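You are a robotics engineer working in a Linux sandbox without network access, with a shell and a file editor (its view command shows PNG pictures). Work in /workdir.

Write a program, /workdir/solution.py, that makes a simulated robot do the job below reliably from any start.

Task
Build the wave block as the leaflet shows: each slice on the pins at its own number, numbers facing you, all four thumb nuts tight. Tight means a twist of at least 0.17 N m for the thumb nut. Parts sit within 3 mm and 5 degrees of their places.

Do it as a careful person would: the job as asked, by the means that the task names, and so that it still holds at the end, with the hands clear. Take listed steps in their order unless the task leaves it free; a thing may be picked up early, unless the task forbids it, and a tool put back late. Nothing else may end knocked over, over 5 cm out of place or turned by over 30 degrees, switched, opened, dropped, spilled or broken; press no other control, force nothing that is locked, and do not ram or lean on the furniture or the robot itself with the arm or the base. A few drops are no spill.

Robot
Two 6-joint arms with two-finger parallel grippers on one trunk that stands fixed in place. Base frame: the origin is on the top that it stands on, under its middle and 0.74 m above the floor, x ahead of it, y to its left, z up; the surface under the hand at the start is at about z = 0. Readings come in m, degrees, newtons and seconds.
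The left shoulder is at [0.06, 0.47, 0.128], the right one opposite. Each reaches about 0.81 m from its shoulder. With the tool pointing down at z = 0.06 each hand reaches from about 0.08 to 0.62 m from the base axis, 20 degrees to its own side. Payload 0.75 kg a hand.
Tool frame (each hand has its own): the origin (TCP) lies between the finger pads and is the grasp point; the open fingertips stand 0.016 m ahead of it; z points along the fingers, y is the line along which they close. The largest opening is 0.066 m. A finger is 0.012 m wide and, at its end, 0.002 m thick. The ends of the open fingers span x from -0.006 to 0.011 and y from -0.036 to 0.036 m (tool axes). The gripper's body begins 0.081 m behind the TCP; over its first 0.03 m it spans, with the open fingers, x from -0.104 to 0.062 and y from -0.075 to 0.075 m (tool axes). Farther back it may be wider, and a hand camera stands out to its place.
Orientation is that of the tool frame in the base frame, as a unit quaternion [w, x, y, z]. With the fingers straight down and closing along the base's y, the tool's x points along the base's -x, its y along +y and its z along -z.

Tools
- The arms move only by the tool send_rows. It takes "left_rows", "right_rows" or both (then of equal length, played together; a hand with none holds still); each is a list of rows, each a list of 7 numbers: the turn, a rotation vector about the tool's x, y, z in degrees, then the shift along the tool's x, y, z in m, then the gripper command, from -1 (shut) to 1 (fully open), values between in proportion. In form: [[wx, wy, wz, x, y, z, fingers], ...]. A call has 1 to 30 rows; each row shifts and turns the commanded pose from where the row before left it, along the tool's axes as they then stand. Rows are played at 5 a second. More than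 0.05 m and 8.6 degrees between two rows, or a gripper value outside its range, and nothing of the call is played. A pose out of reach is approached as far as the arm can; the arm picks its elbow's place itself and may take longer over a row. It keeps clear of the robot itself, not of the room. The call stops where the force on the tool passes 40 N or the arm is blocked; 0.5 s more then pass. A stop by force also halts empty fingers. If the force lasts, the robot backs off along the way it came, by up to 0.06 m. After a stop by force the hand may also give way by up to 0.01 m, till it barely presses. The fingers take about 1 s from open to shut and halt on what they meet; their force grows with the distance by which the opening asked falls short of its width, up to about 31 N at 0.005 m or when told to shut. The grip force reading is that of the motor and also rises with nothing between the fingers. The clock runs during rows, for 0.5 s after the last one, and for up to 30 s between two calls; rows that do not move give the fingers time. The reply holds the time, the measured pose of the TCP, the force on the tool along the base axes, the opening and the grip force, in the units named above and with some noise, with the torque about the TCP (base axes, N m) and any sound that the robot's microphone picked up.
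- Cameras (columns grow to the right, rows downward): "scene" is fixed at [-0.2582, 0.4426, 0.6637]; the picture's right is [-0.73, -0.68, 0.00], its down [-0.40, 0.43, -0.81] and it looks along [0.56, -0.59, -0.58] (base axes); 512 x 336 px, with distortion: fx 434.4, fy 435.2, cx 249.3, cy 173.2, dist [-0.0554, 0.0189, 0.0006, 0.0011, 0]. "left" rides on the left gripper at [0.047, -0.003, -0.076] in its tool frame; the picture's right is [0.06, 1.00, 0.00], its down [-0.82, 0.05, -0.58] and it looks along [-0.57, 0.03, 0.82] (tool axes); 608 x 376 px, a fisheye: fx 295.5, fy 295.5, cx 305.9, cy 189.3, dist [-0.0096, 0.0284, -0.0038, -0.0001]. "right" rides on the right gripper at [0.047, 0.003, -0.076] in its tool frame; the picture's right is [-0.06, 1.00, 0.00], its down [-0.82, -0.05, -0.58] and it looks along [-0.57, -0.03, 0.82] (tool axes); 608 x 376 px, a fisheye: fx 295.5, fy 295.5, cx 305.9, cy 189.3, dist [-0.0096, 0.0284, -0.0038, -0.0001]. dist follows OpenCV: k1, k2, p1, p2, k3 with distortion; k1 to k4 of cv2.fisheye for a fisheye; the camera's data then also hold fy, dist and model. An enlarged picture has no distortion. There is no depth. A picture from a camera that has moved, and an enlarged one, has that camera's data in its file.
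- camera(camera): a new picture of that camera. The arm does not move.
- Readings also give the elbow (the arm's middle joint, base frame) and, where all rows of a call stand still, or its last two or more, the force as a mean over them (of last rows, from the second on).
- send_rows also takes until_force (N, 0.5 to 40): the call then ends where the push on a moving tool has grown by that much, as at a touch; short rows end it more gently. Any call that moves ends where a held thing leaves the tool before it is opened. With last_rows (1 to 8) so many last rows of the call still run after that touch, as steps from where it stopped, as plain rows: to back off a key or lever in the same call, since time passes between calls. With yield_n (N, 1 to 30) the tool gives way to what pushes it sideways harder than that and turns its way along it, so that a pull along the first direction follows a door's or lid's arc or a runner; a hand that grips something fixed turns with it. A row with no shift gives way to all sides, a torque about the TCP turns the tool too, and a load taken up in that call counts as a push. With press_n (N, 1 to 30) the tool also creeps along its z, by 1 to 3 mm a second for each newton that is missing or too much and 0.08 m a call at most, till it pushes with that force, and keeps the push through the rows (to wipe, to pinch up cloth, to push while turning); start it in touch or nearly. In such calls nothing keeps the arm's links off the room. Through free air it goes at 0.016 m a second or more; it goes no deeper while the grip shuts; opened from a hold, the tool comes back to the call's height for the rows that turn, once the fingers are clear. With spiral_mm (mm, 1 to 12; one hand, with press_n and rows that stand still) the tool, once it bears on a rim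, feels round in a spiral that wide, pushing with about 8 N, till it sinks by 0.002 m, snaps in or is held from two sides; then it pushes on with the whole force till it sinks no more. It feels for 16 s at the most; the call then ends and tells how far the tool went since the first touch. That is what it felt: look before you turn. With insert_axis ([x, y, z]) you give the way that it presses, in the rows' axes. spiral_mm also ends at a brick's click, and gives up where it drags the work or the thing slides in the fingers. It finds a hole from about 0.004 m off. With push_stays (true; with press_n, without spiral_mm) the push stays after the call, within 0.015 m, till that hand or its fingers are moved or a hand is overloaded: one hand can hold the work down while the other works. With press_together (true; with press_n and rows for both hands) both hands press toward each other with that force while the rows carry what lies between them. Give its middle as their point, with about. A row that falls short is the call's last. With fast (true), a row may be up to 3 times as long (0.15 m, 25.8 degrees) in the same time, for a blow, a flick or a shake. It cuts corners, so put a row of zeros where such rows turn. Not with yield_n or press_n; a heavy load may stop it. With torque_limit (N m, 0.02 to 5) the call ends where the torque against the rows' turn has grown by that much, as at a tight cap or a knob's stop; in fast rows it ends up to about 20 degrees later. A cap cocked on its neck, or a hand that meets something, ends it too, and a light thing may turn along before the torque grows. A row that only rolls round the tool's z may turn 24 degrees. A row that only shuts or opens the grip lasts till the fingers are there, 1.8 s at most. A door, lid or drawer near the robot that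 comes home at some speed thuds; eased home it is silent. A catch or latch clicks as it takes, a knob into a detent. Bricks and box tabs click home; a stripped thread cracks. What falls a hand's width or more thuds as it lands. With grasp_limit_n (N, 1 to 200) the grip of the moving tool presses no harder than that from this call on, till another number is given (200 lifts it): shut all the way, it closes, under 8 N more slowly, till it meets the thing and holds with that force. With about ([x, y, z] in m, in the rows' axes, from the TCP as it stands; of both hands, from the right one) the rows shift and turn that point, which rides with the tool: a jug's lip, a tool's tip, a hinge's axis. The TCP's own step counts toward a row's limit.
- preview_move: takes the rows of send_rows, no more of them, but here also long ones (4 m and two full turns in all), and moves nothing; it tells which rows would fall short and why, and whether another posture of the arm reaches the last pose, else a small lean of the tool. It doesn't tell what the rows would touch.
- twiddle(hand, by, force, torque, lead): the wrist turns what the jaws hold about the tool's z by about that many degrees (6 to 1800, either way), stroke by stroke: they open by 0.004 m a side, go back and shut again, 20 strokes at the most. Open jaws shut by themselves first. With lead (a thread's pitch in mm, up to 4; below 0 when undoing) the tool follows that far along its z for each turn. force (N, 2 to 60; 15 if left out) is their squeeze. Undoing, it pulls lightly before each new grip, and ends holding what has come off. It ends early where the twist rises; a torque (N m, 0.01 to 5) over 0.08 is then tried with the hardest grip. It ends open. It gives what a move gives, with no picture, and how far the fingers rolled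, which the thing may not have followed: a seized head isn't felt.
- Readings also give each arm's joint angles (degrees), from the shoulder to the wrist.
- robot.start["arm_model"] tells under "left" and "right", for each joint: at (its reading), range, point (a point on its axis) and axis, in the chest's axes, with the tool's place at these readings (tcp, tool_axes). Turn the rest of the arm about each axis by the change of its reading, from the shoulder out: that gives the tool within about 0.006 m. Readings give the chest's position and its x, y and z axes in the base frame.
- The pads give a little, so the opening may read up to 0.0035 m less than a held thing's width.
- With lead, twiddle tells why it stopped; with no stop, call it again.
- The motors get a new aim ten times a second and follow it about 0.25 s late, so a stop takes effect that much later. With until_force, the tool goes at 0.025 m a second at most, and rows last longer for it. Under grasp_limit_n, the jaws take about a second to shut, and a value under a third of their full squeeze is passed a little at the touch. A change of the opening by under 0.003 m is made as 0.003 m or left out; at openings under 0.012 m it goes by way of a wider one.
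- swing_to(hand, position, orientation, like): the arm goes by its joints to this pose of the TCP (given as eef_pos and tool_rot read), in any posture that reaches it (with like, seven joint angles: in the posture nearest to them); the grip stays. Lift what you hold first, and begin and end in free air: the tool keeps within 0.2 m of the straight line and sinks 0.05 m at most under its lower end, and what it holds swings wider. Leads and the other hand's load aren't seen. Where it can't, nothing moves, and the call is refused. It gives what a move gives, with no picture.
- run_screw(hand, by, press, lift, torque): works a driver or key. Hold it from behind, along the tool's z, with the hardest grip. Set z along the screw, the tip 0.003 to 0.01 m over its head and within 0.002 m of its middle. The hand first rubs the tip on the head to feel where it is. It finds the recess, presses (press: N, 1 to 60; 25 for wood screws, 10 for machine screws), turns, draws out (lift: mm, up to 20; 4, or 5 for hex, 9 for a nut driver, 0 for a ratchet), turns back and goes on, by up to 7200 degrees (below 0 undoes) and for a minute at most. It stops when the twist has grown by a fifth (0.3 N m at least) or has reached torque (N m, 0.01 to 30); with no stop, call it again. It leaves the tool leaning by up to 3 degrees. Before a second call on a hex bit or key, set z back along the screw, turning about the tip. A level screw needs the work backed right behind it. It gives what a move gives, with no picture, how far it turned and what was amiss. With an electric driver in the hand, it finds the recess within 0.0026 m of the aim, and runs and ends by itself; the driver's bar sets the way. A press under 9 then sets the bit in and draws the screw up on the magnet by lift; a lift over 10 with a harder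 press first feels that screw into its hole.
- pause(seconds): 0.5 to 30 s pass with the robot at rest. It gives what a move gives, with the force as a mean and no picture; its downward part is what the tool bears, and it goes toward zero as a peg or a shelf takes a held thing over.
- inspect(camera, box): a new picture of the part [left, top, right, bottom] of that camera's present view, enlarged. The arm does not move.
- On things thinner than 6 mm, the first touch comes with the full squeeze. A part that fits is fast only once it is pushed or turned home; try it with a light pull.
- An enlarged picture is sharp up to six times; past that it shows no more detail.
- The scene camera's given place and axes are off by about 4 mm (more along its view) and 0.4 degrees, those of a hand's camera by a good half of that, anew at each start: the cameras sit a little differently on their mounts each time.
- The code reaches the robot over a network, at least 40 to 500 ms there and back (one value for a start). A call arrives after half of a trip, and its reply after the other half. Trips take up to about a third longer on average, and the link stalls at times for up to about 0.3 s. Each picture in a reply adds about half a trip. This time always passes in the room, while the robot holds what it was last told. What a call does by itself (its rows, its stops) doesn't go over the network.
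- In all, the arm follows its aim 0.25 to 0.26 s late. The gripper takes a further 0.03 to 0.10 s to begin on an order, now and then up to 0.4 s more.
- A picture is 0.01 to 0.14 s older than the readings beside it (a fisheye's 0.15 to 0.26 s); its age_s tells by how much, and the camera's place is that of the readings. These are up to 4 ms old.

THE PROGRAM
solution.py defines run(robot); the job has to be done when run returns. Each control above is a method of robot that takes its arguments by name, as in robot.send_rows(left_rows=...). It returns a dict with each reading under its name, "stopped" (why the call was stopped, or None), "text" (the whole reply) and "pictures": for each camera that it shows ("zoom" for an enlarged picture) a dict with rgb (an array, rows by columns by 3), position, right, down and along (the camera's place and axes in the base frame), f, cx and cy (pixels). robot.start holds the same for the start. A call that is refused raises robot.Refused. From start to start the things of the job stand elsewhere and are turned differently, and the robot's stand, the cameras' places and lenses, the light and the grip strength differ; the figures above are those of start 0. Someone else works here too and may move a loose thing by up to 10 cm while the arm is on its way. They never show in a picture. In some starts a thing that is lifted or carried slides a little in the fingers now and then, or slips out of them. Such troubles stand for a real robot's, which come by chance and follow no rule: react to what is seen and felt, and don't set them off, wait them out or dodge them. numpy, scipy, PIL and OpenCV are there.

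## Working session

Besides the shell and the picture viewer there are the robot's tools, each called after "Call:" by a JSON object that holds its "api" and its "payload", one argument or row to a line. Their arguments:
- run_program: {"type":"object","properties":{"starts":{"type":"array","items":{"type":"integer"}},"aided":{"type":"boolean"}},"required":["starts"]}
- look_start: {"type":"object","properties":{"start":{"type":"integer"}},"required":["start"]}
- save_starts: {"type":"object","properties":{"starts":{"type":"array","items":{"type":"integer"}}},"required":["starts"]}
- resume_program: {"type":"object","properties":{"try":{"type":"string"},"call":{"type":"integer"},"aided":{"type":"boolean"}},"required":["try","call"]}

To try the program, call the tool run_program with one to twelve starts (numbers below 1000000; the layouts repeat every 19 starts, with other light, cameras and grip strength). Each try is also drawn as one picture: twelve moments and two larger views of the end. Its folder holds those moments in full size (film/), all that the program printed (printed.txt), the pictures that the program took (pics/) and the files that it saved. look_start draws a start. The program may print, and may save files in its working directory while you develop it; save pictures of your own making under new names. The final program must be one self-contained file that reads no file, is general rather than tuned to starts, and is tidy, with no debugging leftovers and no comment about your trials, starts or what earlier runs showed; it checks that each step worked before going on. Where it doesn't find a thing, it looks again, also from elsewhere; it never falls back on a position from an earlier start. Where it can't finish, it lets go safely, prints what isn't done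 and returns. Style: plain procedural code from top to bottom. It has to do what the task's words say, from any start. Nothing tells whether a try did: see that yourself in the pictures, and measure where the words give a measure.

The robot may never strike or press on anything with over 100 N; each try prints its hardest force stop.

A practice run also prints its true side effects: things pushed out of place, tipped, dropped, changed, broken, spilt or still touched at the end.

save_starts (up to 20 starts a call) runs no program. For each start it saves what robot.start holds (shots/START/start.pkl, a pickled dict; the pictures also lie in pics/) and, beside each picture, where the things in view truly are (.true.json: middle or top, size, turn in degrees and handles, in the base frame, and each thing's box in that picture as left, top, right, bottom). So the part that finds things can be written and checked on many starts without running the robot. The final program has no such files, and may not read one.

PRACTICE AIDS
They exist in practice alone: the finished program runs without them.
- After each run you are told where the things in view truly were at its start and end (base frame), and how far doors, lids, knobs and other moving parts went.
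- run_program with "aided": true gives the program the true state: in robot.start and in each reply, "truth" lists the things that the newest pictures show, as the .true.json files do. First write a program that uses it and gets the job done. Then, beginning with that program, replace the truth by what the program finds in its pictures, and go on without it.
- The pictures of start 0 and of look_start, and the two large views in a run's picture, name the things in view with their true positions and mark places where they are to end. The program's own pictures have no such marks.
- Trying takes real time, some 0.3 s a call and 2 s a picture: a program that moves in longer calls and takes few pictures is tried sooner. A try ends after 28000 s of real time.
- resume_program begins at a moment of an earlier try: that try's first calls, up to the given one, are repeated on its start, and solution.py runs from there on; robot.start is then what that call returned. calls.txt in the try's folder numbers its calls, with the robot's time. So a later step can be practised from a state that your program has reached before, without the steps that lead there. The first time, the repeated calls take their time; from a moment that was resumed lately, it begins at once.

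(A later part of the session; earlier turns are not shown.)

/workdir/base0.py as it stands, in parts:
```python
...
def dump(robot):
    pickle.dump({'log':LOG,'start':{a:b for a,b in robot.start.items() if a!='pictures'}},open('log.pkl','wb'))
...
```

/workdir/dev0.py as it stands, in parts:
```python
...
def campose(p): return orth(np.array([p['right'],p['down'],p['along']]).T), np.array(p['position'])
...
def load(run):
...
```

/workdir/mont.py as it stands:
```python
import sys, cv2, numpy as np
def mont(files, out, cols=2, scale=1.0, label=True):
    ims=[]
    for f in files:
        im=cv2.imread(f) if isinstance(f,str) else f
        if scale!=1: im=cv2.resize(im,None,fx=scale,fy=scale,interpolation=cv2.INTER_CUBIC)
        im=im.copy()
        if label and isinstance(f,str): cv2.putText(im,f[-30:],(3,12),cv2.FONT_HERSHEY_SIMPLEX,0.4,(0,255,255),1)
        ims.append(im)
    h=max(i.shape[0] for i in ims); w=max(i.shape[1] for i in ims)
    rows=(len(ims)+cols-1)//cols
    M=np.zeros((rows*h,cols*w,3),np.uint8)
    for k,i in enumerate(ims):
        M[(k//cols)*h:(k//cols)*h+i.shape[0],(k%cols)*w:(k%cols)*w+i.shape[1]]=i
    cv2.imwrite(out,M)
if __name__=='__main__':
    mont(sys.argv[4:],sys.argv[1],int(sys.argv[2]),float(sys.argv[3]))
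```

View /workdir/v/a.png

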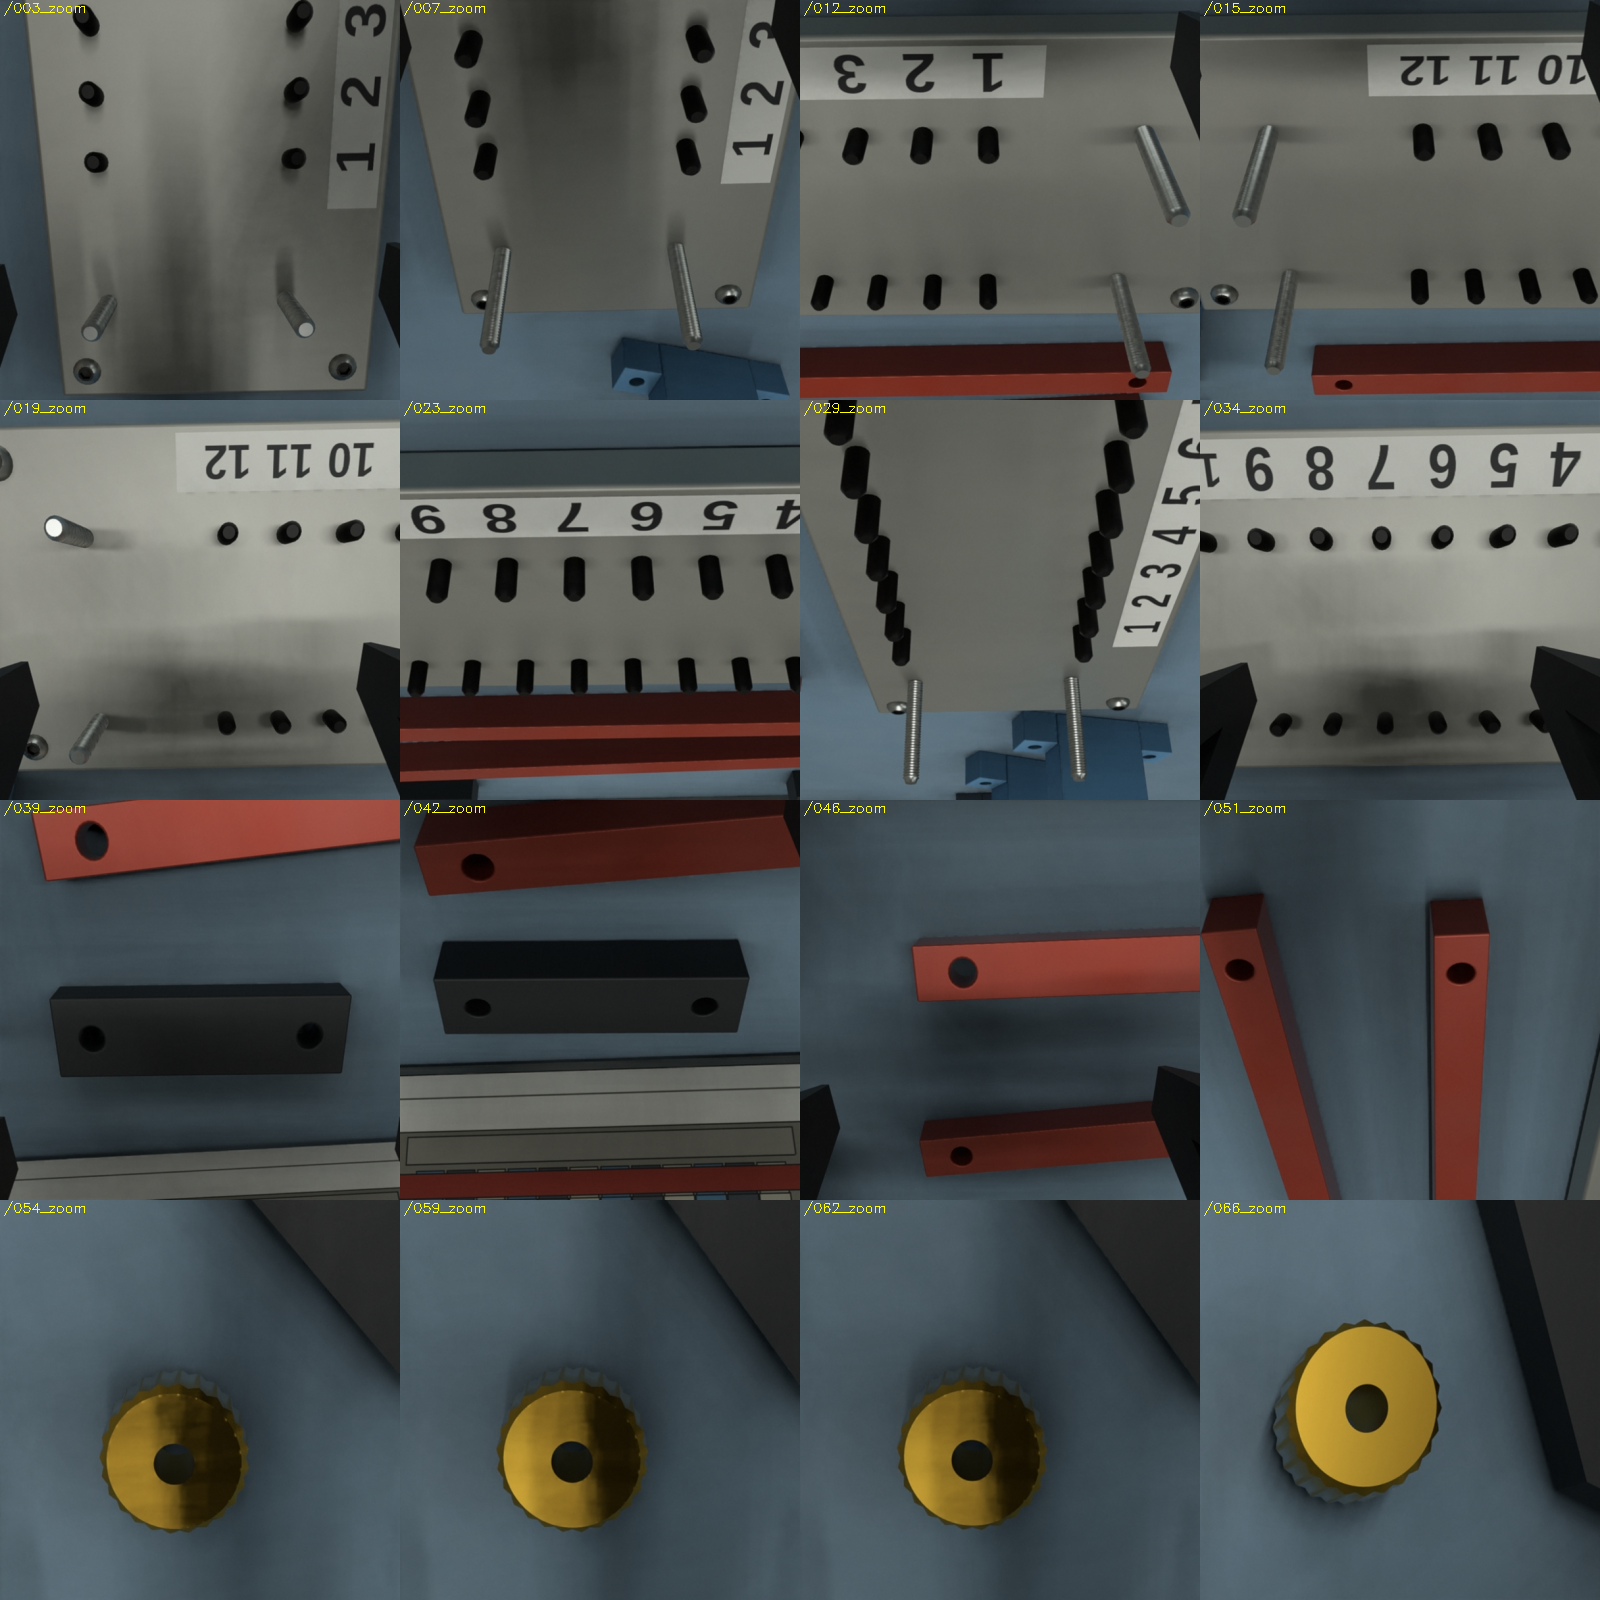

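View /workdir/v/b.png

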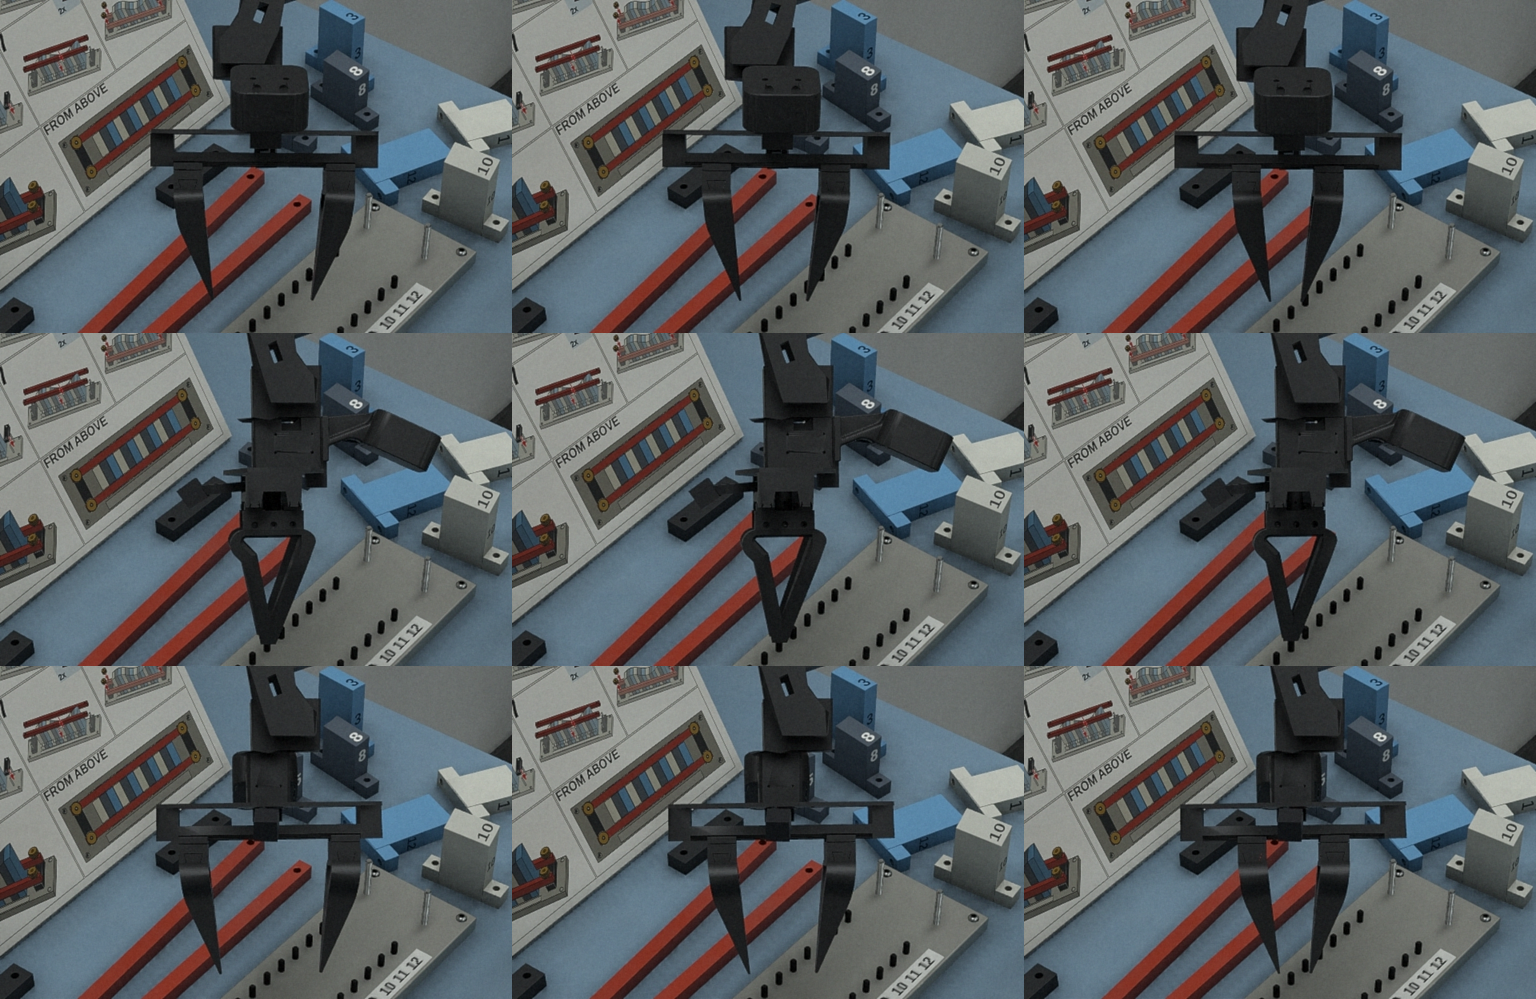

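```bash
cd /workdir; mkdir -p src; cat > src/10_geometry.py <<'EOF'
# ---------------------------------------------------------------- poses and lenses

def frame(position=(0, 0, 0), rotation=None):
    pose = np.eye(4)
    pose[:3, 3] = position
    if rotation is not None:
        pose[:3, :3] = rotation
    return pose


def turn(axis, degrees):
    c, s = math.cos(math.radians(degrees)), math.sin(math.radians(degrees))
    if axis == "x":
        return np.array([[1, 0, 0], [0, c, -s], [0, s, c]])
    if axis == "y":
        return np.array([[c, 0, s], [0, 1, 0], [-s, 0, c]])
    return np.array([[c, -s, 0], [s, c, 0], [0, 0, 1]])


def upright(x, y, z, yaw):
    return frame((x, y, z), turn("z", yaw))


def raised(pose, height):
    return frame((0, 0, height)) @ pose


def inverse(pose):
    back = pose[:3, :3].T
    return frame(-back @ pose[:3, 3], back)


def carry(pose, points):
    return np.asarray(points) @ pose[:3, :3].T + pose[:3, 3]


def rotation_of(vector):
    return cv2.Rodrigues(np.asarray(vector, float))[0]


def vector_of(rotation):
    return Rotation.from_matrix(rotation).as_rotvec()


def pose_of(step):
    """The pose given by a shift (m) and a rotation vector (radians)."""
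    return frame(step[:3], rotation_of(step[3:]))


def step_of(pose):
    return np.concatenate([pose[:3, 3], vector_of(pose[:3, :3])])


def spread(shift_mm, turn_degrees):
    """Six standard deviations in m and radians; each argument is one number or three."""
    return np.concatenate([np.ones(3) * shift_mm / 1000, np.radians(np.ones(3) * turn_degrees)])


def yaw_of(pose):
    return math.degrees(math.atan2(pose[1, 0], pose[0, 0]))


def tilt_of(pose):
    return math.degrees(math.acos(np.clip(pose[2, 2], -1, 1)))


def apart(first, second):
    """Distance (m) and angle (degrees) between two poses."""
    step = step_of(inverse(first) @ second)
    return np.linalg.norm(step[:3]), math.degrees(np.linalg.norm(step[3:]))


def unit(vectors):
    vectors = np.asarray(vectors, float)
    return vectors / (np.linalg.norm(vectors, axis=-1, keepdims=True) + 1e-12)


def lens_pixels(lens, points):
    """Pixels of points that are given in the camera's own frame."""
    x, y, z = points[..., 0], points[..., 1], points[..., 2]
    if lens.get("model") == "fisheye":
        radius = np.hypot(x, y) + 1e-12
        angle = np.arctan2(radius, z)
        k, square = lens["dist"], np.minimum(angle * angle, 2.5)
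        scale = angle * (1 + square * (k[0] + square * (k[1] + square * (k[2] + square * k[3])))) / radius
    else:
        scale = 1 / np.maximum(z, 1e-4)
    return np.stack([lens["f"] * x * scale + lens["cx"],
                     lens.get("fy", lens["f"]) * y * scale + lens["cy"]], -1)


def lens_rays(lens, pixels):
    a = (pixels[..., 0] - lens["cx"]) / lens["f"]
    b = (pixels[..., 1] - lens["cy"]) / lens.get("fy", lens["f"])
    if lens.get("model") != "fisheye":
        return unit(np.stack([a, b, np.ones_like(a)], -1))
    bent = np.hypot(a, b) + 1e-12
    angle, k = bent, lens["dist"]
    for _ in range(6):
        square = angle * angle
        angle = bent / (1 + square * (k[0] + square * (k[1] + square * (k[2] + square * k[3]))))
    return np.stack([a * np.sin(angle) / bent, b * np.sin(angle) / bent, np.cos(angle)], -1)


def pixels_of(view, points):
    return lens_pixels(view["lens"], (points - view["pose"][:3, 3]) @ view["pose"][:3, :3])


def ground_points(view, pixels, height):
    """Where the rays through these pixels meet a level plane."""
    rays = lens_rays(view["lens"], np.asarray(pixels, float)) @ view["pose"][:3, :3].T
    eye = view["pose"][:3, 3]
    return eye + rays * ((height - eye[2]) / np.minimum(rays[..., 2], -1e-3))[..., None]


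def sample(image, pixels, nearest=False):
    """The image's values at an array of pixels of any shape; 0 outside."""
    flat = np.clip(pixels.reshape(-1, 2), -50, 5000).astype(np.float32)
    count = len(flat)
    flat = np.pad(flat, ((0, -count % 256 if count else 256), (0, 0))).reshape(-1, 256, 2)
    values = cv2.remap(image, flat, None, cv2.INTER_NEAREST if nearest else cv2.INTER_LINEAR)
    return values.reshape((-1,) + image.shape[2:])[:count].reshape(pixels.shape[:-1] + image.shape[2:])


EOF
cat > src/00_head.py <<'EOF'
import math

import cv2
import numpy as np
from scipy.optimize import least_squares
from scipy.spatial import ConvexHull, cKDTree
from scipy.spatial.transform import Rotation

EOF
cat > src/20_shapes.py <<'EOF'
# ---------------------------------------------------------------- shapes of the parts

def empty_shape():
    return {"points": np.zeros((0, 3)), "tangents": np.zeros((0, 3)), "solids": [], "rounds": []}


def add_line(shape, start, end, gap=0.003):
    start, end = np.array(start, float), np.array(end, float)
    length = np.linalg.norm(end - start)
    count = int(np.clip(round(length / gap), 3, 36))
    share = (0.0012 + (length - 0.0024) * (np.arange(count) + 0.5) / count) / length
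    shape["points"] = np.vstack([shape["points"], start + share[:, None] * (end - start)])
    shape["tangents"] = np.vstack([shape["tangents"], np.tile((end - start) / length, (count, 1))])


def add_loop(shape, corners):
    for index, corner in enumerate(corners):
        add_line(shape, corner, corners[index - 1])


def circle(x, y, z, radius, count):
    angles = np.arange(count) * 2 * np.pi / count
    return np.stack([x + radius * np.cos(angles), y + radius * np.sin(angles), np.full(count, z)], 1)


def add_ring(shape, x, y, z, radius, count=14):
    shape["points"] = np.vstack([shape["points"], circle(x, y, z, radius, count)])
    shape["tangents"] = np.vstack([shape["tangents"], np.cross([0, 0, 1], circle(0, 0, 0, 1, count))])


def solid_of(corners):
    """A convex body as its corners and its faces' planes."""
    corners = np.array(corners, float)
    return {"corners": corners, "planes": np.unique(np.round(ConvexHull(corners).equations, 7), axis=0)}


def rectangle(x0, x1, y0, y1, z):
    return [(x0, y0, z), (x1, y0, z), (x1, y1, z), (x0, y1, z)]


def box(x0, x1, y0, y1, z0, z1):
    return solid_of(rectangle(x0, x1, y0, y1, z0) + rectangle(x0, x1, y0, y1, z1))


def add_block(shape, half_x, half_y, height):
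    low, high = (rectangle(-half_x, half_x, -half_y, half_y, z) for z in (0, height))
    add_loop(shape, low)
    add_loop(shape, high)
    for below, above in zip(low, high):
        add_line(shape, below, above)
    shape["solids"].append(solid_of(low + high))


def add_round(shape, x, y, profile):
    """A turned body on an upright axis; profile lists (radius, height) from the bottom up."""
    shape["rounds"].append((x, y, np.array(profile)))
    shape["solids"].append(solid_of(np.vstack([circle(x, y, z, r, 10) for r, z in profile])))


def slice_shape(number):
    """Origin under the middle; x points to the next higher number, the numbered end is at -y."""
    shape = empty_shape()
    x, foot, body = SLICE_HALF_THICKNESS, SLICE_HALF_FOOT, SLICE_HALF_BODY
    tops = {-1: WAVE[number - 1], 1: WAVE[number]}
    add_loop(shape, rectangle(-x, x, -foot, foot, 0))
    for end in (-1, 1):
        add_loop(shape, rectangle(-x, x, end * body, end * foot, FOOT_HEIGHT))
        add_ring(shape, 0, end * ROW_HALF_SPACING, FOOT_HEIGHT, SLICE_HOLE_RADIUS)
        for side in (-1, 1):
            add_line(shape, (side * x, end * foot, 0), (side * x, end * foot, FOOT_HEIGHT))
            add_line(shape, (side * x, end * body, FOOT_HEIGHT), (side * x, end * body, tops[side]))
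    top = [(side * x, end * body, tops[side]) for side, end in ((-1, -1), (1, -1), (1, 1), (-1, 1))]
    add_loop(shape, top)
    shape["solids"] = [box(-x, x, -foot, foot, 0, FOOT_HEIGHT), solid_of(rectangle(-x, x, -body, body, 0) + top)]
    return shape


def drilled_shape(half_x, half_y, hole_y):
    """A spacer or a bar: origin under the middle, the two holes along y."""
    shape = empty_shape()
    add_block(shape, half_x, half_y, FOOT_HEIGHT)
    for end in (-1, 1):
        add_ring(shape, 0, end * hole_y, FOOT_HEIGHT, STUD_HOLE_RADIUS)
    return shape


def pin_x(number):
    return (number - 6.5) * PIN_PITCH


def plate_shape():
    """Origin on the table under the pins' middle, with the axes of a slice that sits on it."""
    shape = empty_shape()
    outline = rectangle(-PLATE_HALF_LENGTH, PLATE_HALF_LENGTH, PLATE_FRONT, PLATE_BACK, PLATE_HEIGHT)
    add_loop(shape, outline)
    shape["solids"].append(box(-PLATE_HALF_LENGTH, PLATE_HALF_LENGTH, PLATE_FRONT, PLATE_BACK, 0, PLATE_HEIGHT))
    for y in (-ROW_HALF_SPACING, ROW_HALF_SPACING):
        for number in range(1, 13):
            add_round(shape, pin_x(number), y, [(r, PLATE_HEIGHT + z) for r, z in PIN_PROFILE])
        for x in (-STUD_X, STUD_X):
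            add_round(shape, x, y, [(r, PLATE_HEIGHT + z) for r, z in STUD_PROFILE])
    return shape


def outline_points(shape, eye):
    """Points and tangents of a shape's edges and of its round bodies' rims as seen from eye."""
    points, tangents = [shape["points"]], [shape["tangents"]]
    for x, y, profile in shape["rounds"]:
        sight = unit(np.array([x, y, profile[:, 1].mean()]) - eye)
        across = unit(np.cross(sight, [1e-4, 0, 1]))
        count = 10 if profile[:, 0].max() < 0.005 else 24
        flat = circle(0, 0, 0, 1, count * 2)[1::2]
        outward = flat[:, :1] * across + flat[:, 1:2] * np.cross(sight, across)
        level = np.linalg.norm(outward[:, :2], axis=1)
        rim = profile[np.argmax(level[:, None] * profile[:, 0] + outward[:, 2:] * profile[:, 1], axis=1)]
        points.append(np.column_stack([(x, y) + unit(outward[:, :2]) * rim[:, :1], rim[:, 1]]))
        tangents.append(np.cross(sight, outward))
        if abs(sight[2]) < 0.99:
            (radius, low), (_, high) = profile[:2]
            heights = np.linspace(low, high, max(4, int((high - low) / 0.003) + 2))[1:-1]
            for side in (-1, 1):
                points.append(np.array([x, y, 0]) + side * radius * across + heights[:, None] * [0, 0, 1])
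                tangents.append(np.tile([0.0, 0.0, 1.0], (len(heights), 1)))
    return np.vstack(points), np.vstack(tangents)


def hidden(points, eye, bodies, swell=0.0):
    """Which points are covered by the bodies, a list of (solids, pose), grown by swell."""
    covered = np.zeros(len(points), bool)
    for solids, pose in bodies:
        back = inverse(pose)
        start, origin = carry(back, points), carry(back, eye)
        way = origin - start
        length = np.einsum("ij,ij->i", way, way)
        for solid in solids:
            middle = solid["corners"].mean(0)
            reach = np.linalg.norm(solid["corners"] - middle, axis=1).max() + 2 * max(swell, 0)
            share = np.clip(np.einsum("ij,ij->i", middle - start, way) / length, 0, 1)
            near = np.nonzero(np.linalg.norm(start + share[:, None] * way - middle, axis=1) < reach)[0]
            if len(near) == 0:
                continue
            height = start[near] @ solid["planes"][:, :3].T + solid["planes"][:, 3] - swell
            rate = way[near] @ solid["planes"][:, :3].T
            crossing = -height / np.where(np.abs(rate) < 1e-12, 1e-12, rate)
            enter = np.where(rate <= -1e-12, crossing, 0).max(1)
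            leave = np.where(rate > -1e-12, crossing, 1).min(1)
            covered[near] |= np.maximum(enter, 0) < np.minimum(leave, 1)
    return covered


EOF
cat > src/30_fit.py <<'EOF'
# ---------------------------------------------------------------- fitting shapes to pictures

def make_view(picture, pose):
    lens = {key: picture[key] for key in ("f", "fy", "cx", "cy", "dist", "model") if key in picture}
    image = cv2.GaussianBlur(np.asarray(picture["rgb"], np.float32), (0, 0), 0.7)
    rows, columns = np.indices(image.shape[:2])
    clear = np.zeros(image.shape[:2], np.uint8)
    clear[3:-3, 3:-3] = 1
    if lens.get("model") == "fisheye":
        clear[np.hypot(columns - lens["cx"], rows - lens["cy"]) > 1.0 * lens["f"]] = 0
    return {"lens": lens, "image": image, "clear": clear, "pose": pose}


def visible_edges(view, shape, pose, blockers):
    """The shape's edge points that the view can see: own-frame points, pixels and pixel normals."""
    eye = view["pose"][:3, 3]
    points, tangents = outline_points(shape, carry(inverse(pose), eye))
    placed = carry(pose, points)
    pixels = pixels_of(view, placed)
    keep = sample(view["clear"], pixels, True) > 0
    keep[keep] = ~hidden(placed[keep], eye, [(shape["solids"], pose)], -0.00015)
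    keep[keep] = ~hidden(placed[keep], eye, blockers, -0.00015)
    points, pixels = points[keep], pixels[keep]
    along = pixels_of(view, carry(pose, points + tangents[keep] * 1e-4)) - pixels
    span = np.linalg.norm(along, axis=1) * np.linalg.norm(placed[keep] - eye, axis=1) / view["lens"]["f"]
    keep = span > 0.15e-4
    return points[keep], pixels[keep], unit(along[keep]) @ np.array([[0.0, 1.0], [-1.0, 0.0]])


def edge_profiles(view, pixels, normals, reach):
    """Offsets along the normals and the contrast of an edge at each of them."""
    offsets = np.arange(-math.ceil(reach * 2) - 2, math.ceil(reach * 2) + 3) * 0.5
    line = pixels[:, None] + offsets[:, None] * normals[:, None]
    aside = (normals @ np.array([[0.0, 1.0], [-1.0, 0.0]]))[:, None]
    colours = sum(sample(view["image"], line + shift * aside) for shift in (-0.8, 0.8)) / 2
    change = np.linalg.norm(colours[:, 2:] - colours[:, :-2], axis=2)
    return offsets[1:-1], change, colours[:, 1:-1].mean(2)


def find_edges(view, pixels, normals, reach):
    """For each pixel, the offset to the likeliest edge within reach, and how clear it is (0 to 1)."""
    offsets, change, brightness = edge_profiles(view, pixels, normals, reach)
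    inner = change[:, 1:-1]
    peak = (inner >= change[:, :-2]) & (inner > change[:, 2:])
    clarity = np.clip((inner - 1.5) / (0.07 * brightness[:, 1:-1] + 2.5), 0, None)
    clarity = peak * clarity / (1 + clarity)
    best = np.argmax(clarity ** 2 * np.exp(-(offsets[1:-1] / reach) ** 2), axis=1)
    index = np.arange(len(pixels))
    before, top, after = change[index, best], change[index, best + 1], change[index, best + 2]
    fine = np.clip((after - before) / (2 * (2 * top - before - after) + 1e-9), -0.5, 0.5)
    return offsets[best + 1] + 0.5 * fine, clarity[index, best]


def edge_slopes(view, points, normals, pose):
    """How the edge points move along their normals for a small step of the pose in its own frame."""
    placed = carry(pose, points)
    pixels = pixels_of(view, placed)
    slopes = np.stack([np.sum((pixels_of(view, placed + 1e-5 * pose[:3, axis]) - pixels) * normals, 1)
                       for axis in range(3)], 1) / 1e-5
    return np.hstack([slopes, np.cross(points, slopes)])


def fit_pose(views, shape, guess, sigma, blockers=(), reaches=(6, 4, 2.5, 1.5, 1.5), start=None):
    """Fit a shape's edges to the views, with sigma as the doubt about the guess in its own frame.

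    Returns the pose, the share of edge points that met an edge, their count and the fit's weight.
    """
    pose = guess if start is None else start
    weight, support, count = np.zeros((6, 6)), 0.0, 0
    for reach in reaches:
        slopes, offsets, clarity = [], [], []
        for view in views:
            points, pixels, normals = visible_edges(view, shape, pose, blockers)
            scale = view["lens"]["f"] / 300
            offset, clear = find_edges(view, pixels, normals, reach * scale ** 0.8)
            slopes.append(edge_slopes(view, points, normals, pose) / scale ** 0.5)
            offsets.append(offset / scale ** 0.5)
            clarity.append(clear)
        slopes, offsets, clarity = np.vstack(slopes), np.concatenate(offsets), np.concatenate(clarity)
        count = len(offsets)
        if count < 8:
            return {"pose": pose, "support": 0.0, "count": count, "weight": np.zeros((6, 6))}
        drift, step = step_of(inverse(guess) @ pose), np.zeros(6)
        for width in np.array([0.8, 0.5, 0.35, 0.3]) * reach:
            trust = clarity ** 2 / (1 + ((offsets - slopes @ step) / width) ** 2) ** 2 / (0.35 * reach) ** 2
            weight = slopes.T @ (slopes * trust[:, None])
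            step = np.linalg.solve(weight + np.diag(sigma ** -2.0), slopes.T @ (trust * offsets) - drift / sigma ** 2)
        pose = pose @ pose_of(step)
        support = float(np.mean(np.minimum(clarity * 2, 1) * np.exp(-((offsets - slopes @ step) / 0.9) ** 2)))
    return {"pose": pose, "support": support, "count": count, "weight": weight}


EOF
cat > geo1.py <<'EOF'
import dev0, pickle, sys
for f in ['00_head','10_geometry','20_shapes','30_fit']: exec(open(f'src/{f}.py').read())
np.set_printoptions(precision=2,suppress=True,linewidth=200)
def view_of(p):
    R,t=dev0.campose(p); v=make_view(p,frame(t,R)); v['p']=p; return v
def draw(v,items,scale=1):
    im=cv2.resize(np.ascontiguousarray(v['p']['rgb'][...,::-1]),None,fx=scale,fy=scale,interpolation=cv2.INTER_CUBIC)
    for shape,pose in items:
        for u in visible_edges(v,shape,pose,[])[1]: cv2.circle(im,tuple(int(round(a*16)) for a in (u+0.5)*scale-0.5),12,(0,255,0),-1,cv2.LINE_AA,4)
    return im
def coarse(v,shape,pose,rng=0.02,n=15,zs=(0,)):
    pts,px,nr=visible_edges(v,shape,pose,[])
    g=cv2.GaussianBlur(np.log(v['image']+15),(0,0),2.5); gx=cv2.Sobel(g,cv2.CV_32F,1,0); gy=cv2.Sobel(g,cv2.CV_32F,0,1)
    best=[]
    for dx in np.linspace(-rng,rng,n):
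      for dy in np.linspace(-rng,rng,n):
        for dz in zs:
          for a in (-4,0,4):
            T=frame((dx,dy,dz))@pose@upright(0,0,0,a); u=pixels_of(v,carry(T,pts))
            s=np.linalg.norm(sample(gx,u)*nr[:,:1]+sample(gy,u)*nr[:,1:],axis=1)
            best.append((np.mean(np.sqrt(s)),T))
    best.sort(key=lambda b:-b[0]); return [b[1] for b in best[:4]]
def adjust(obs,build,x0,reaches=(3,2,1.5,1.5),fixed=()):
    """obs: list of dict(v,pose,key); build(x,key)->shape. Joint Gauss-Newton on shape numbers and poses."""
    x=np.array(x0,float)
    for reach in reaches:
        H=np.eye(len(x))*1e4; g=np.zeros(len(x)); cache={}; rr=[]
        for i in fixed: H[i,i]=1e16
        for o in obs:
            k=o['key']
            if k not in cache: cache[k]=[build(x,k)]+[build(x+1e-6*np.eye(len(x))[i],k) for i in range(len(x))]
            S=cache[k]; v=o['v']
            f=fit_pose([v],S[0],o['pose'],o.get('sigma',spread(10,3)),reaches=(reach,reach)); o['pose']=T=f['pose']; o['support']=f['support']
            if f['support']<o.get('min',0.45): continue
            eye=carry(inverse(T),v['pose'][:3,3]); allp=outline_points(S[0],eye)[0]
            pts,px,nr=visible_edges(v,S[0],T,[]); idx=cKDTree(allp).query(pts)[1]
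            sc=v['lens']['f']/300
            off,cl=find_edges(v,px,nr,reach*sc**0.8); A=edge_slopes(v,pts,nr,T)
            B=[]
            for s in S[1:]:
                q=outline_points(s,eye)[0]
                B.append(np.einsum('ij,ij->i',A[:,:3],(q[idx]-pts)/1e-6) if len(q)==len(allp) else np.zeros(len(pts)))
            B=np.array(B).T; B[np.abs(B)>1e5]=0
            w=cl**2/(1+(off/(0.5*reach*sc**.5))**2)**2
            Haa=A.T@(A*w[:,None])+np.diag(o.get('sigma',spread(10,3))**-2); Hab=A.T@(B*w[:,None]); K=np.linalg.solve(Haa,Hab)
            H+=B.T@(B*w[:,None])-Hab.T@K; g+=B.T@(w*off)-K.T@(A.T@(w*off)); rr.append(np.median(np.abs(off)))
        x=x+np.linalg.solve(H,g); print(len(rr),'med',round(np.median(rr),2),x*1000)
    return x
EOF
cat > geo2.py <<'EOF'
exec(open('geo1.py').read())
from mont import mont
hs={0.073:1,0.077:2,0.078:3,0.07:5,0.063:6,0.057:7,0.058:8,0.066:9,0.086:11,0.091:12}
def build(x,k):
    global SLICE_HALF_THICKNESS,SLICE_HALF_FOOT,SLICE_HALF_BODY,FOOT_HEIGHT,ROW_HALF_SPACING,SLICE_HOLE_RADIUS,WAVE
    SLICE_HALF_THICKNESS,SLICE_HALF_FOOT,SLICE_HALF_BODY,FOOT_HEIGHT,ROW_HALF_SPACING,SLICE_HOLE_RADIUS=x[:6]; WAVE=x[6:]
    return slice_shape(k)
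x0=np.array([9.1,39,22,15,30,3.3,65,73,77,76,70.5,63,57,55,58,66,76,86,91])/1000
obs=[]
for run in ['runs/004_start8','runs/004_start11']:
    L,P=dev0.load(run); Z=[e for e in L['log'] if e['pictures']]
    for p,e in zip(P,Z):
        t=e['thing']; k=hs.get(t['size'][2]) or (4 if t['centre'][1]>-0.2 else 10)
        v=view_of(p); S=build(x0,k); T0=upright(*t['centre'][:2],0.008,t['yaw'])
        f=max((fit_pose([v],S,T,spread(10,3),reaches=(6,4,3,2,1.5)) for T in coarse(v,S,T0,0.024,17)),key=lambda f:f['support'])
        obs.append(dict(v=v,pose=f['pose'],key=k,sigma=spread(10,1)))
x=adjust(obs,build,x0,reaches=(3,3,2,2,1.5,1.5),fixed=(1,))
print(np.array([o['support'] for o in obs]))
pickle.dump([(o['v']['p'],o['pose'],o['key'],o['support']) for o in obs],open('geo2.pkl','wb'))
mont([draw(o['v'],[(build(x,o['key']),o['pose'])]) for o in obs[1:60:10]],'v/a.png',3)
EOF
time python3 geo2.py
```

```text
85 med 0.51 [ 9.02 39.   22.02 14.66 30.48  3.34 64.29 72.69 76.9  75.85 70.5  63.09 56.77 54.65 57.88 65.83 75.93 85.54 90.64]
85 med 0.47 [ 8.98 39.   22.02 14.49 30.6   3.36 64.23 72.68 76.82 75.71 70.42 63.03 56.74 54.62 57.87 65.83 75.96 85.25 90.4 ]
85 med 0.43 [ 8.97 39.   22.02 14.41 30.62  3.37 64.16 72.62 76.76 75.64 70.36 62.97 56.69 54.6  57.85 65.78 75.92 85.14 90.34]
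85 med 0.42 [ 8.97 39.   22.02 14.38 30.62  3.37 64.14 72.59 76.73 75.62 70.33 62.95 56.68 54.59 57.85 65.77 75.92 85.1  90.32]
85 med 0.38 [ 8.98 39.   22.02 14.34 30.63  3.37 64.1  72.55 76.7  75.56 70.29 62.94 56.66 54.57 57.82 65.73 75.87 85.02 90.28]
85 med 0.37 [ 8.99 39.   22.02 14.32 30.63  3.37 64.08 72.51 76.67 75.5  70.25 62.91 56.64 54.54 57.8  65.68 75.82 84.97 90.24]
[0.69 0.6  0.8  0.83 0.82 0.89 0.83 0.76 0.85 0.81 0.74 0.76 0.84 0.85 0.56 0.76 0.81 0.86 0.76 0.7  0.54 0.88 0.69 0.79 0.79 0.88 0.81 0.7  0.8  0.8  0.81 0.77 0.82 0.7  0.67 0.8  0.66 0.69 0.9
 0.74 0.87 0.86 0.77 0.66 0.74 0.76 0.74 0.59 0.8  0.88 0.77 0.78 0.74 0.82 0.7  0.73 0.84 0.8  0.83 0.73 0.59 0.81 0.73 0.76 0.62 0.79 0.91 0.84 0.58 0.86 0.82 0.69 0.82 0.75 0.77 0.77 0.85 0.77
 0.68 0.78 0.77 0.62 0.75 0.7  0.82]
real	0m21.489s
user	0m19.120s
sys	0m1.061s
```

View /workdir/v/a.png

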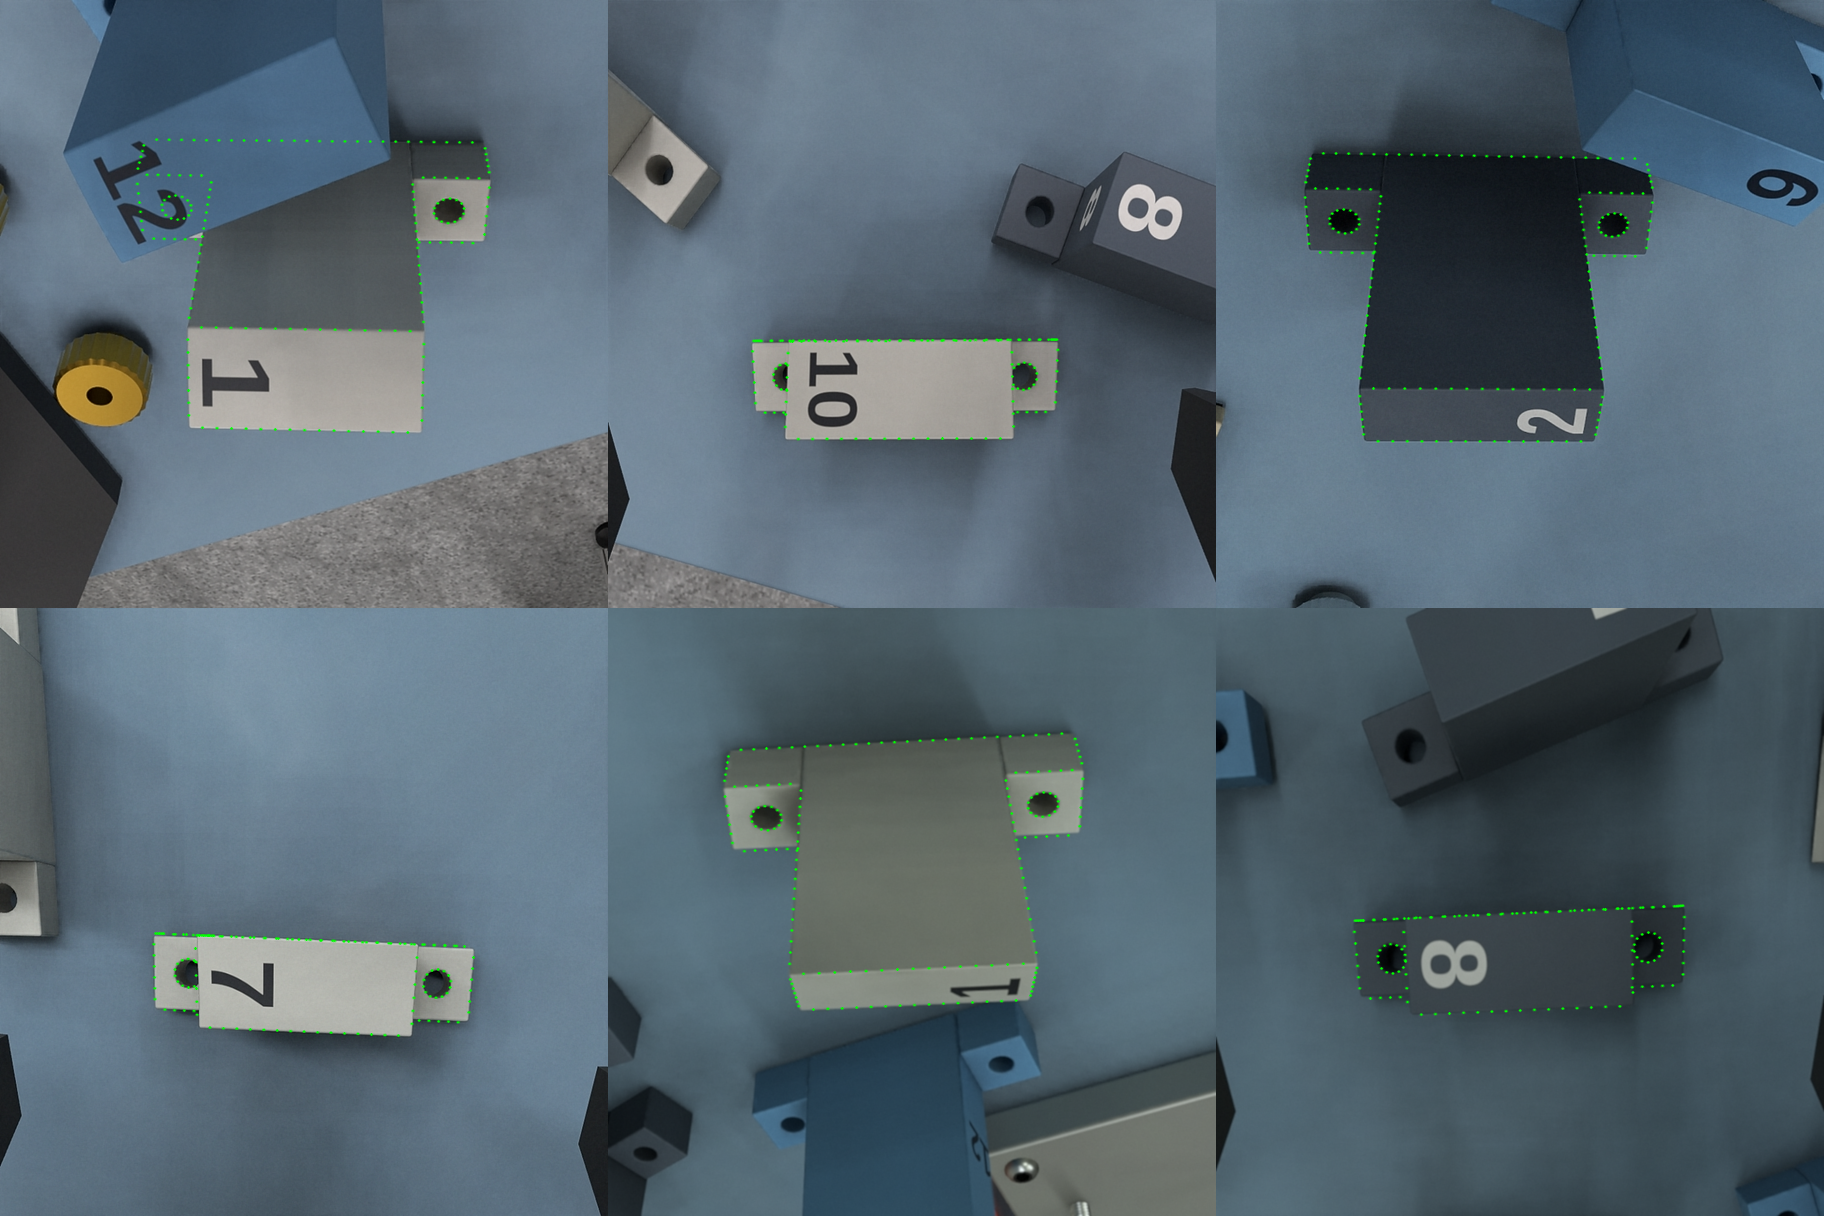

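```bash
cd /workdir; cat > geo3.py <<'EOF'
exec(open('geo1.py').read())
from mont import mont
def build(x,k):
    global PIN_PITCH,ROW_HALF_SPACING,PLATE_HEIGHT,PLATE_HALF_LENGTH,PLATE_FRONT,PLATE_BACK,STUD_X,PIN_PROFILE,STUD_PROFILE
    ROW_HALF_SPACING,PIN_PITCH,PLATE_HEIGHT,PLATE_HALF_LENGTH,PLATE_FRONT,PLATE_BACK,STUD_X=x[:7]
    PIN_PROFILE=[(x[7],0),(x[7],x[8]),(x[9],x[10])]; STUD_PROFILE=[(x[11],0),(x[11],x[12]-0.001),(x[11]-0.001,x[12])]
    s=plate_shape()
    add_loop(s,rectangle(-x[13],x[13],x[14],x[15],PLATE_HEIGHT))
    add_loop(s,rectangle(-PLATE_HALF_LENGTH,PLATE_HALF_LENGTH,PLATE_FRONT,PLATE_BACK,0))
    return s
x0=np.array([30.5,19,12,178,-57,48,153,3,11,1.8,13,2.6,42,121,-54,-39])/1000
res=pickle.load(open('cal1.pkl','rb')); obs=[]
S=build(x0,0); pins=dict(S,points=S['points'][:0],tangents=S['points'][:0],rounds=[r for r in S['rounds'] if r[2][-1,1]<0.03])
for run,V in res.items():
    for w in V:
        if w['m'].sum()<15: continue
        v=view_of(w['p']); C=frame(w['t']*30.5/30+[0,0,0.005],w['R']); T=v['pose']@inverse(C)@upright(0,0,0,-90)
        f=fit_pose([v],pins,T,spread(10,3),reaches=(3,2,2)); obs.append(dict(v=v,pose=f['pose'],key=0,min=0.2))
        if run.endswith('t2') and w['p']['file'].endswith('016_right.png'): T2=f['pose']
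L,P=dev0.load('runs/005_start2')
for p in P[:9]:
    v=view_of(p); f=max((fit_pose([v],pins,T,spread(10,3),reaches=(6,4,3,2,1.5)) for T in coarse(v,pins,T2,0.007,8)),key=lambda f:f['support'])
    obs.append(dict(v=v,pose=f['pose'],key=0,min=0.2,sigma=spread(10,1)))
x=adjust(obs,build,x0,reaches=(7,6,5,4,3,2,1.5,1.5),fixed=(0,))
print(np.array([o['support'] for o in obs]))
mont([draw(o['v'],[(build(x,0),o['pose'])]) for o in [obs[i] for i in (-9,-8,-7,-4,-3,0)]],'v/a.png',3)
EOF
time python3 geo3.py
```

```text
62 med 0.94 [ 30.5   19.     9.86 179.2  -57.46  48.62 152.44   2.74  10.47   1.18  13.13   2.04  43.24 120.16 -54.77 -40.52]
62 med 0.65 [ 30.5   18.99   8.71 180.28 -57.94  48.65 152.1    2.74   9.96   1.17  12.25   1.75  43.28 120.01 -55.31 -42.61]
62 med 0.5 [ 30.5   19.     7.73 181.09 -58.56  48.67 151.99   2.75   9.75   1.26  12.02   1.59  43.43 120.07 -55.6  -43.02]
62 med 0.47 [ 30.5   19.     6.62 182.02 -59.2   48.67 151.98   2.74   9.69   1.25  12.01   1.53  43.74 120.14 -55.78 -43.08]
62 med 0.45 [ 30.5   19.01   6.02 183.19 -59.61  48.68 152.     2.72   9.68   0.88  12.35   1.5   44.03 120.23 -55.89 -43.1 ]
62 med 0.37 [ 30.5   19.02   5.73 183.67 -59.84  48.7  152.07   2.67   9.71   0.88  12.32   1.5   44.04 120.27 -55.96 -43.06]
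62 med 0.32 [ 30.5   19.02   5.3  183.86 -60.07  48.7  152.12   2.63   9.57   0.87  12.33   1.51  43.96 120.34 -56.02 -43.01]
62 med 0.31 [ 30.5   19.03   4.55 183.99 -60.41  48.7  152.16   2.61   9.59   0.63  12.47   1.51  43.95 120.39 -56.09 -42.98]
[0.71 0.57 0.58 0.59 0.58 0.65 0.81 0.78 0.8  0.63 0.79 0.79 0.68 0.81 0.59 0.8  0.6  0.5  0.8  0.81 0.66 0.52 0.54 0.58 0.68 0.68 0.79 0.73 0.52 0.73 0.77 0.65 0.82 0.77 0.64 0.78 0.74 0.49 0.59
 0.65 0.8  0.68 0.8  0.62 0.78 0.78 0.71 0.68 0.57 0.68 0.57 0.75 0.69 0.5  0.37 0.51 0.54 0.38 0.47 0.55 0.4  0.56]
real	0m59.599s
user	0m58.128s
sys	0m0.495s
```

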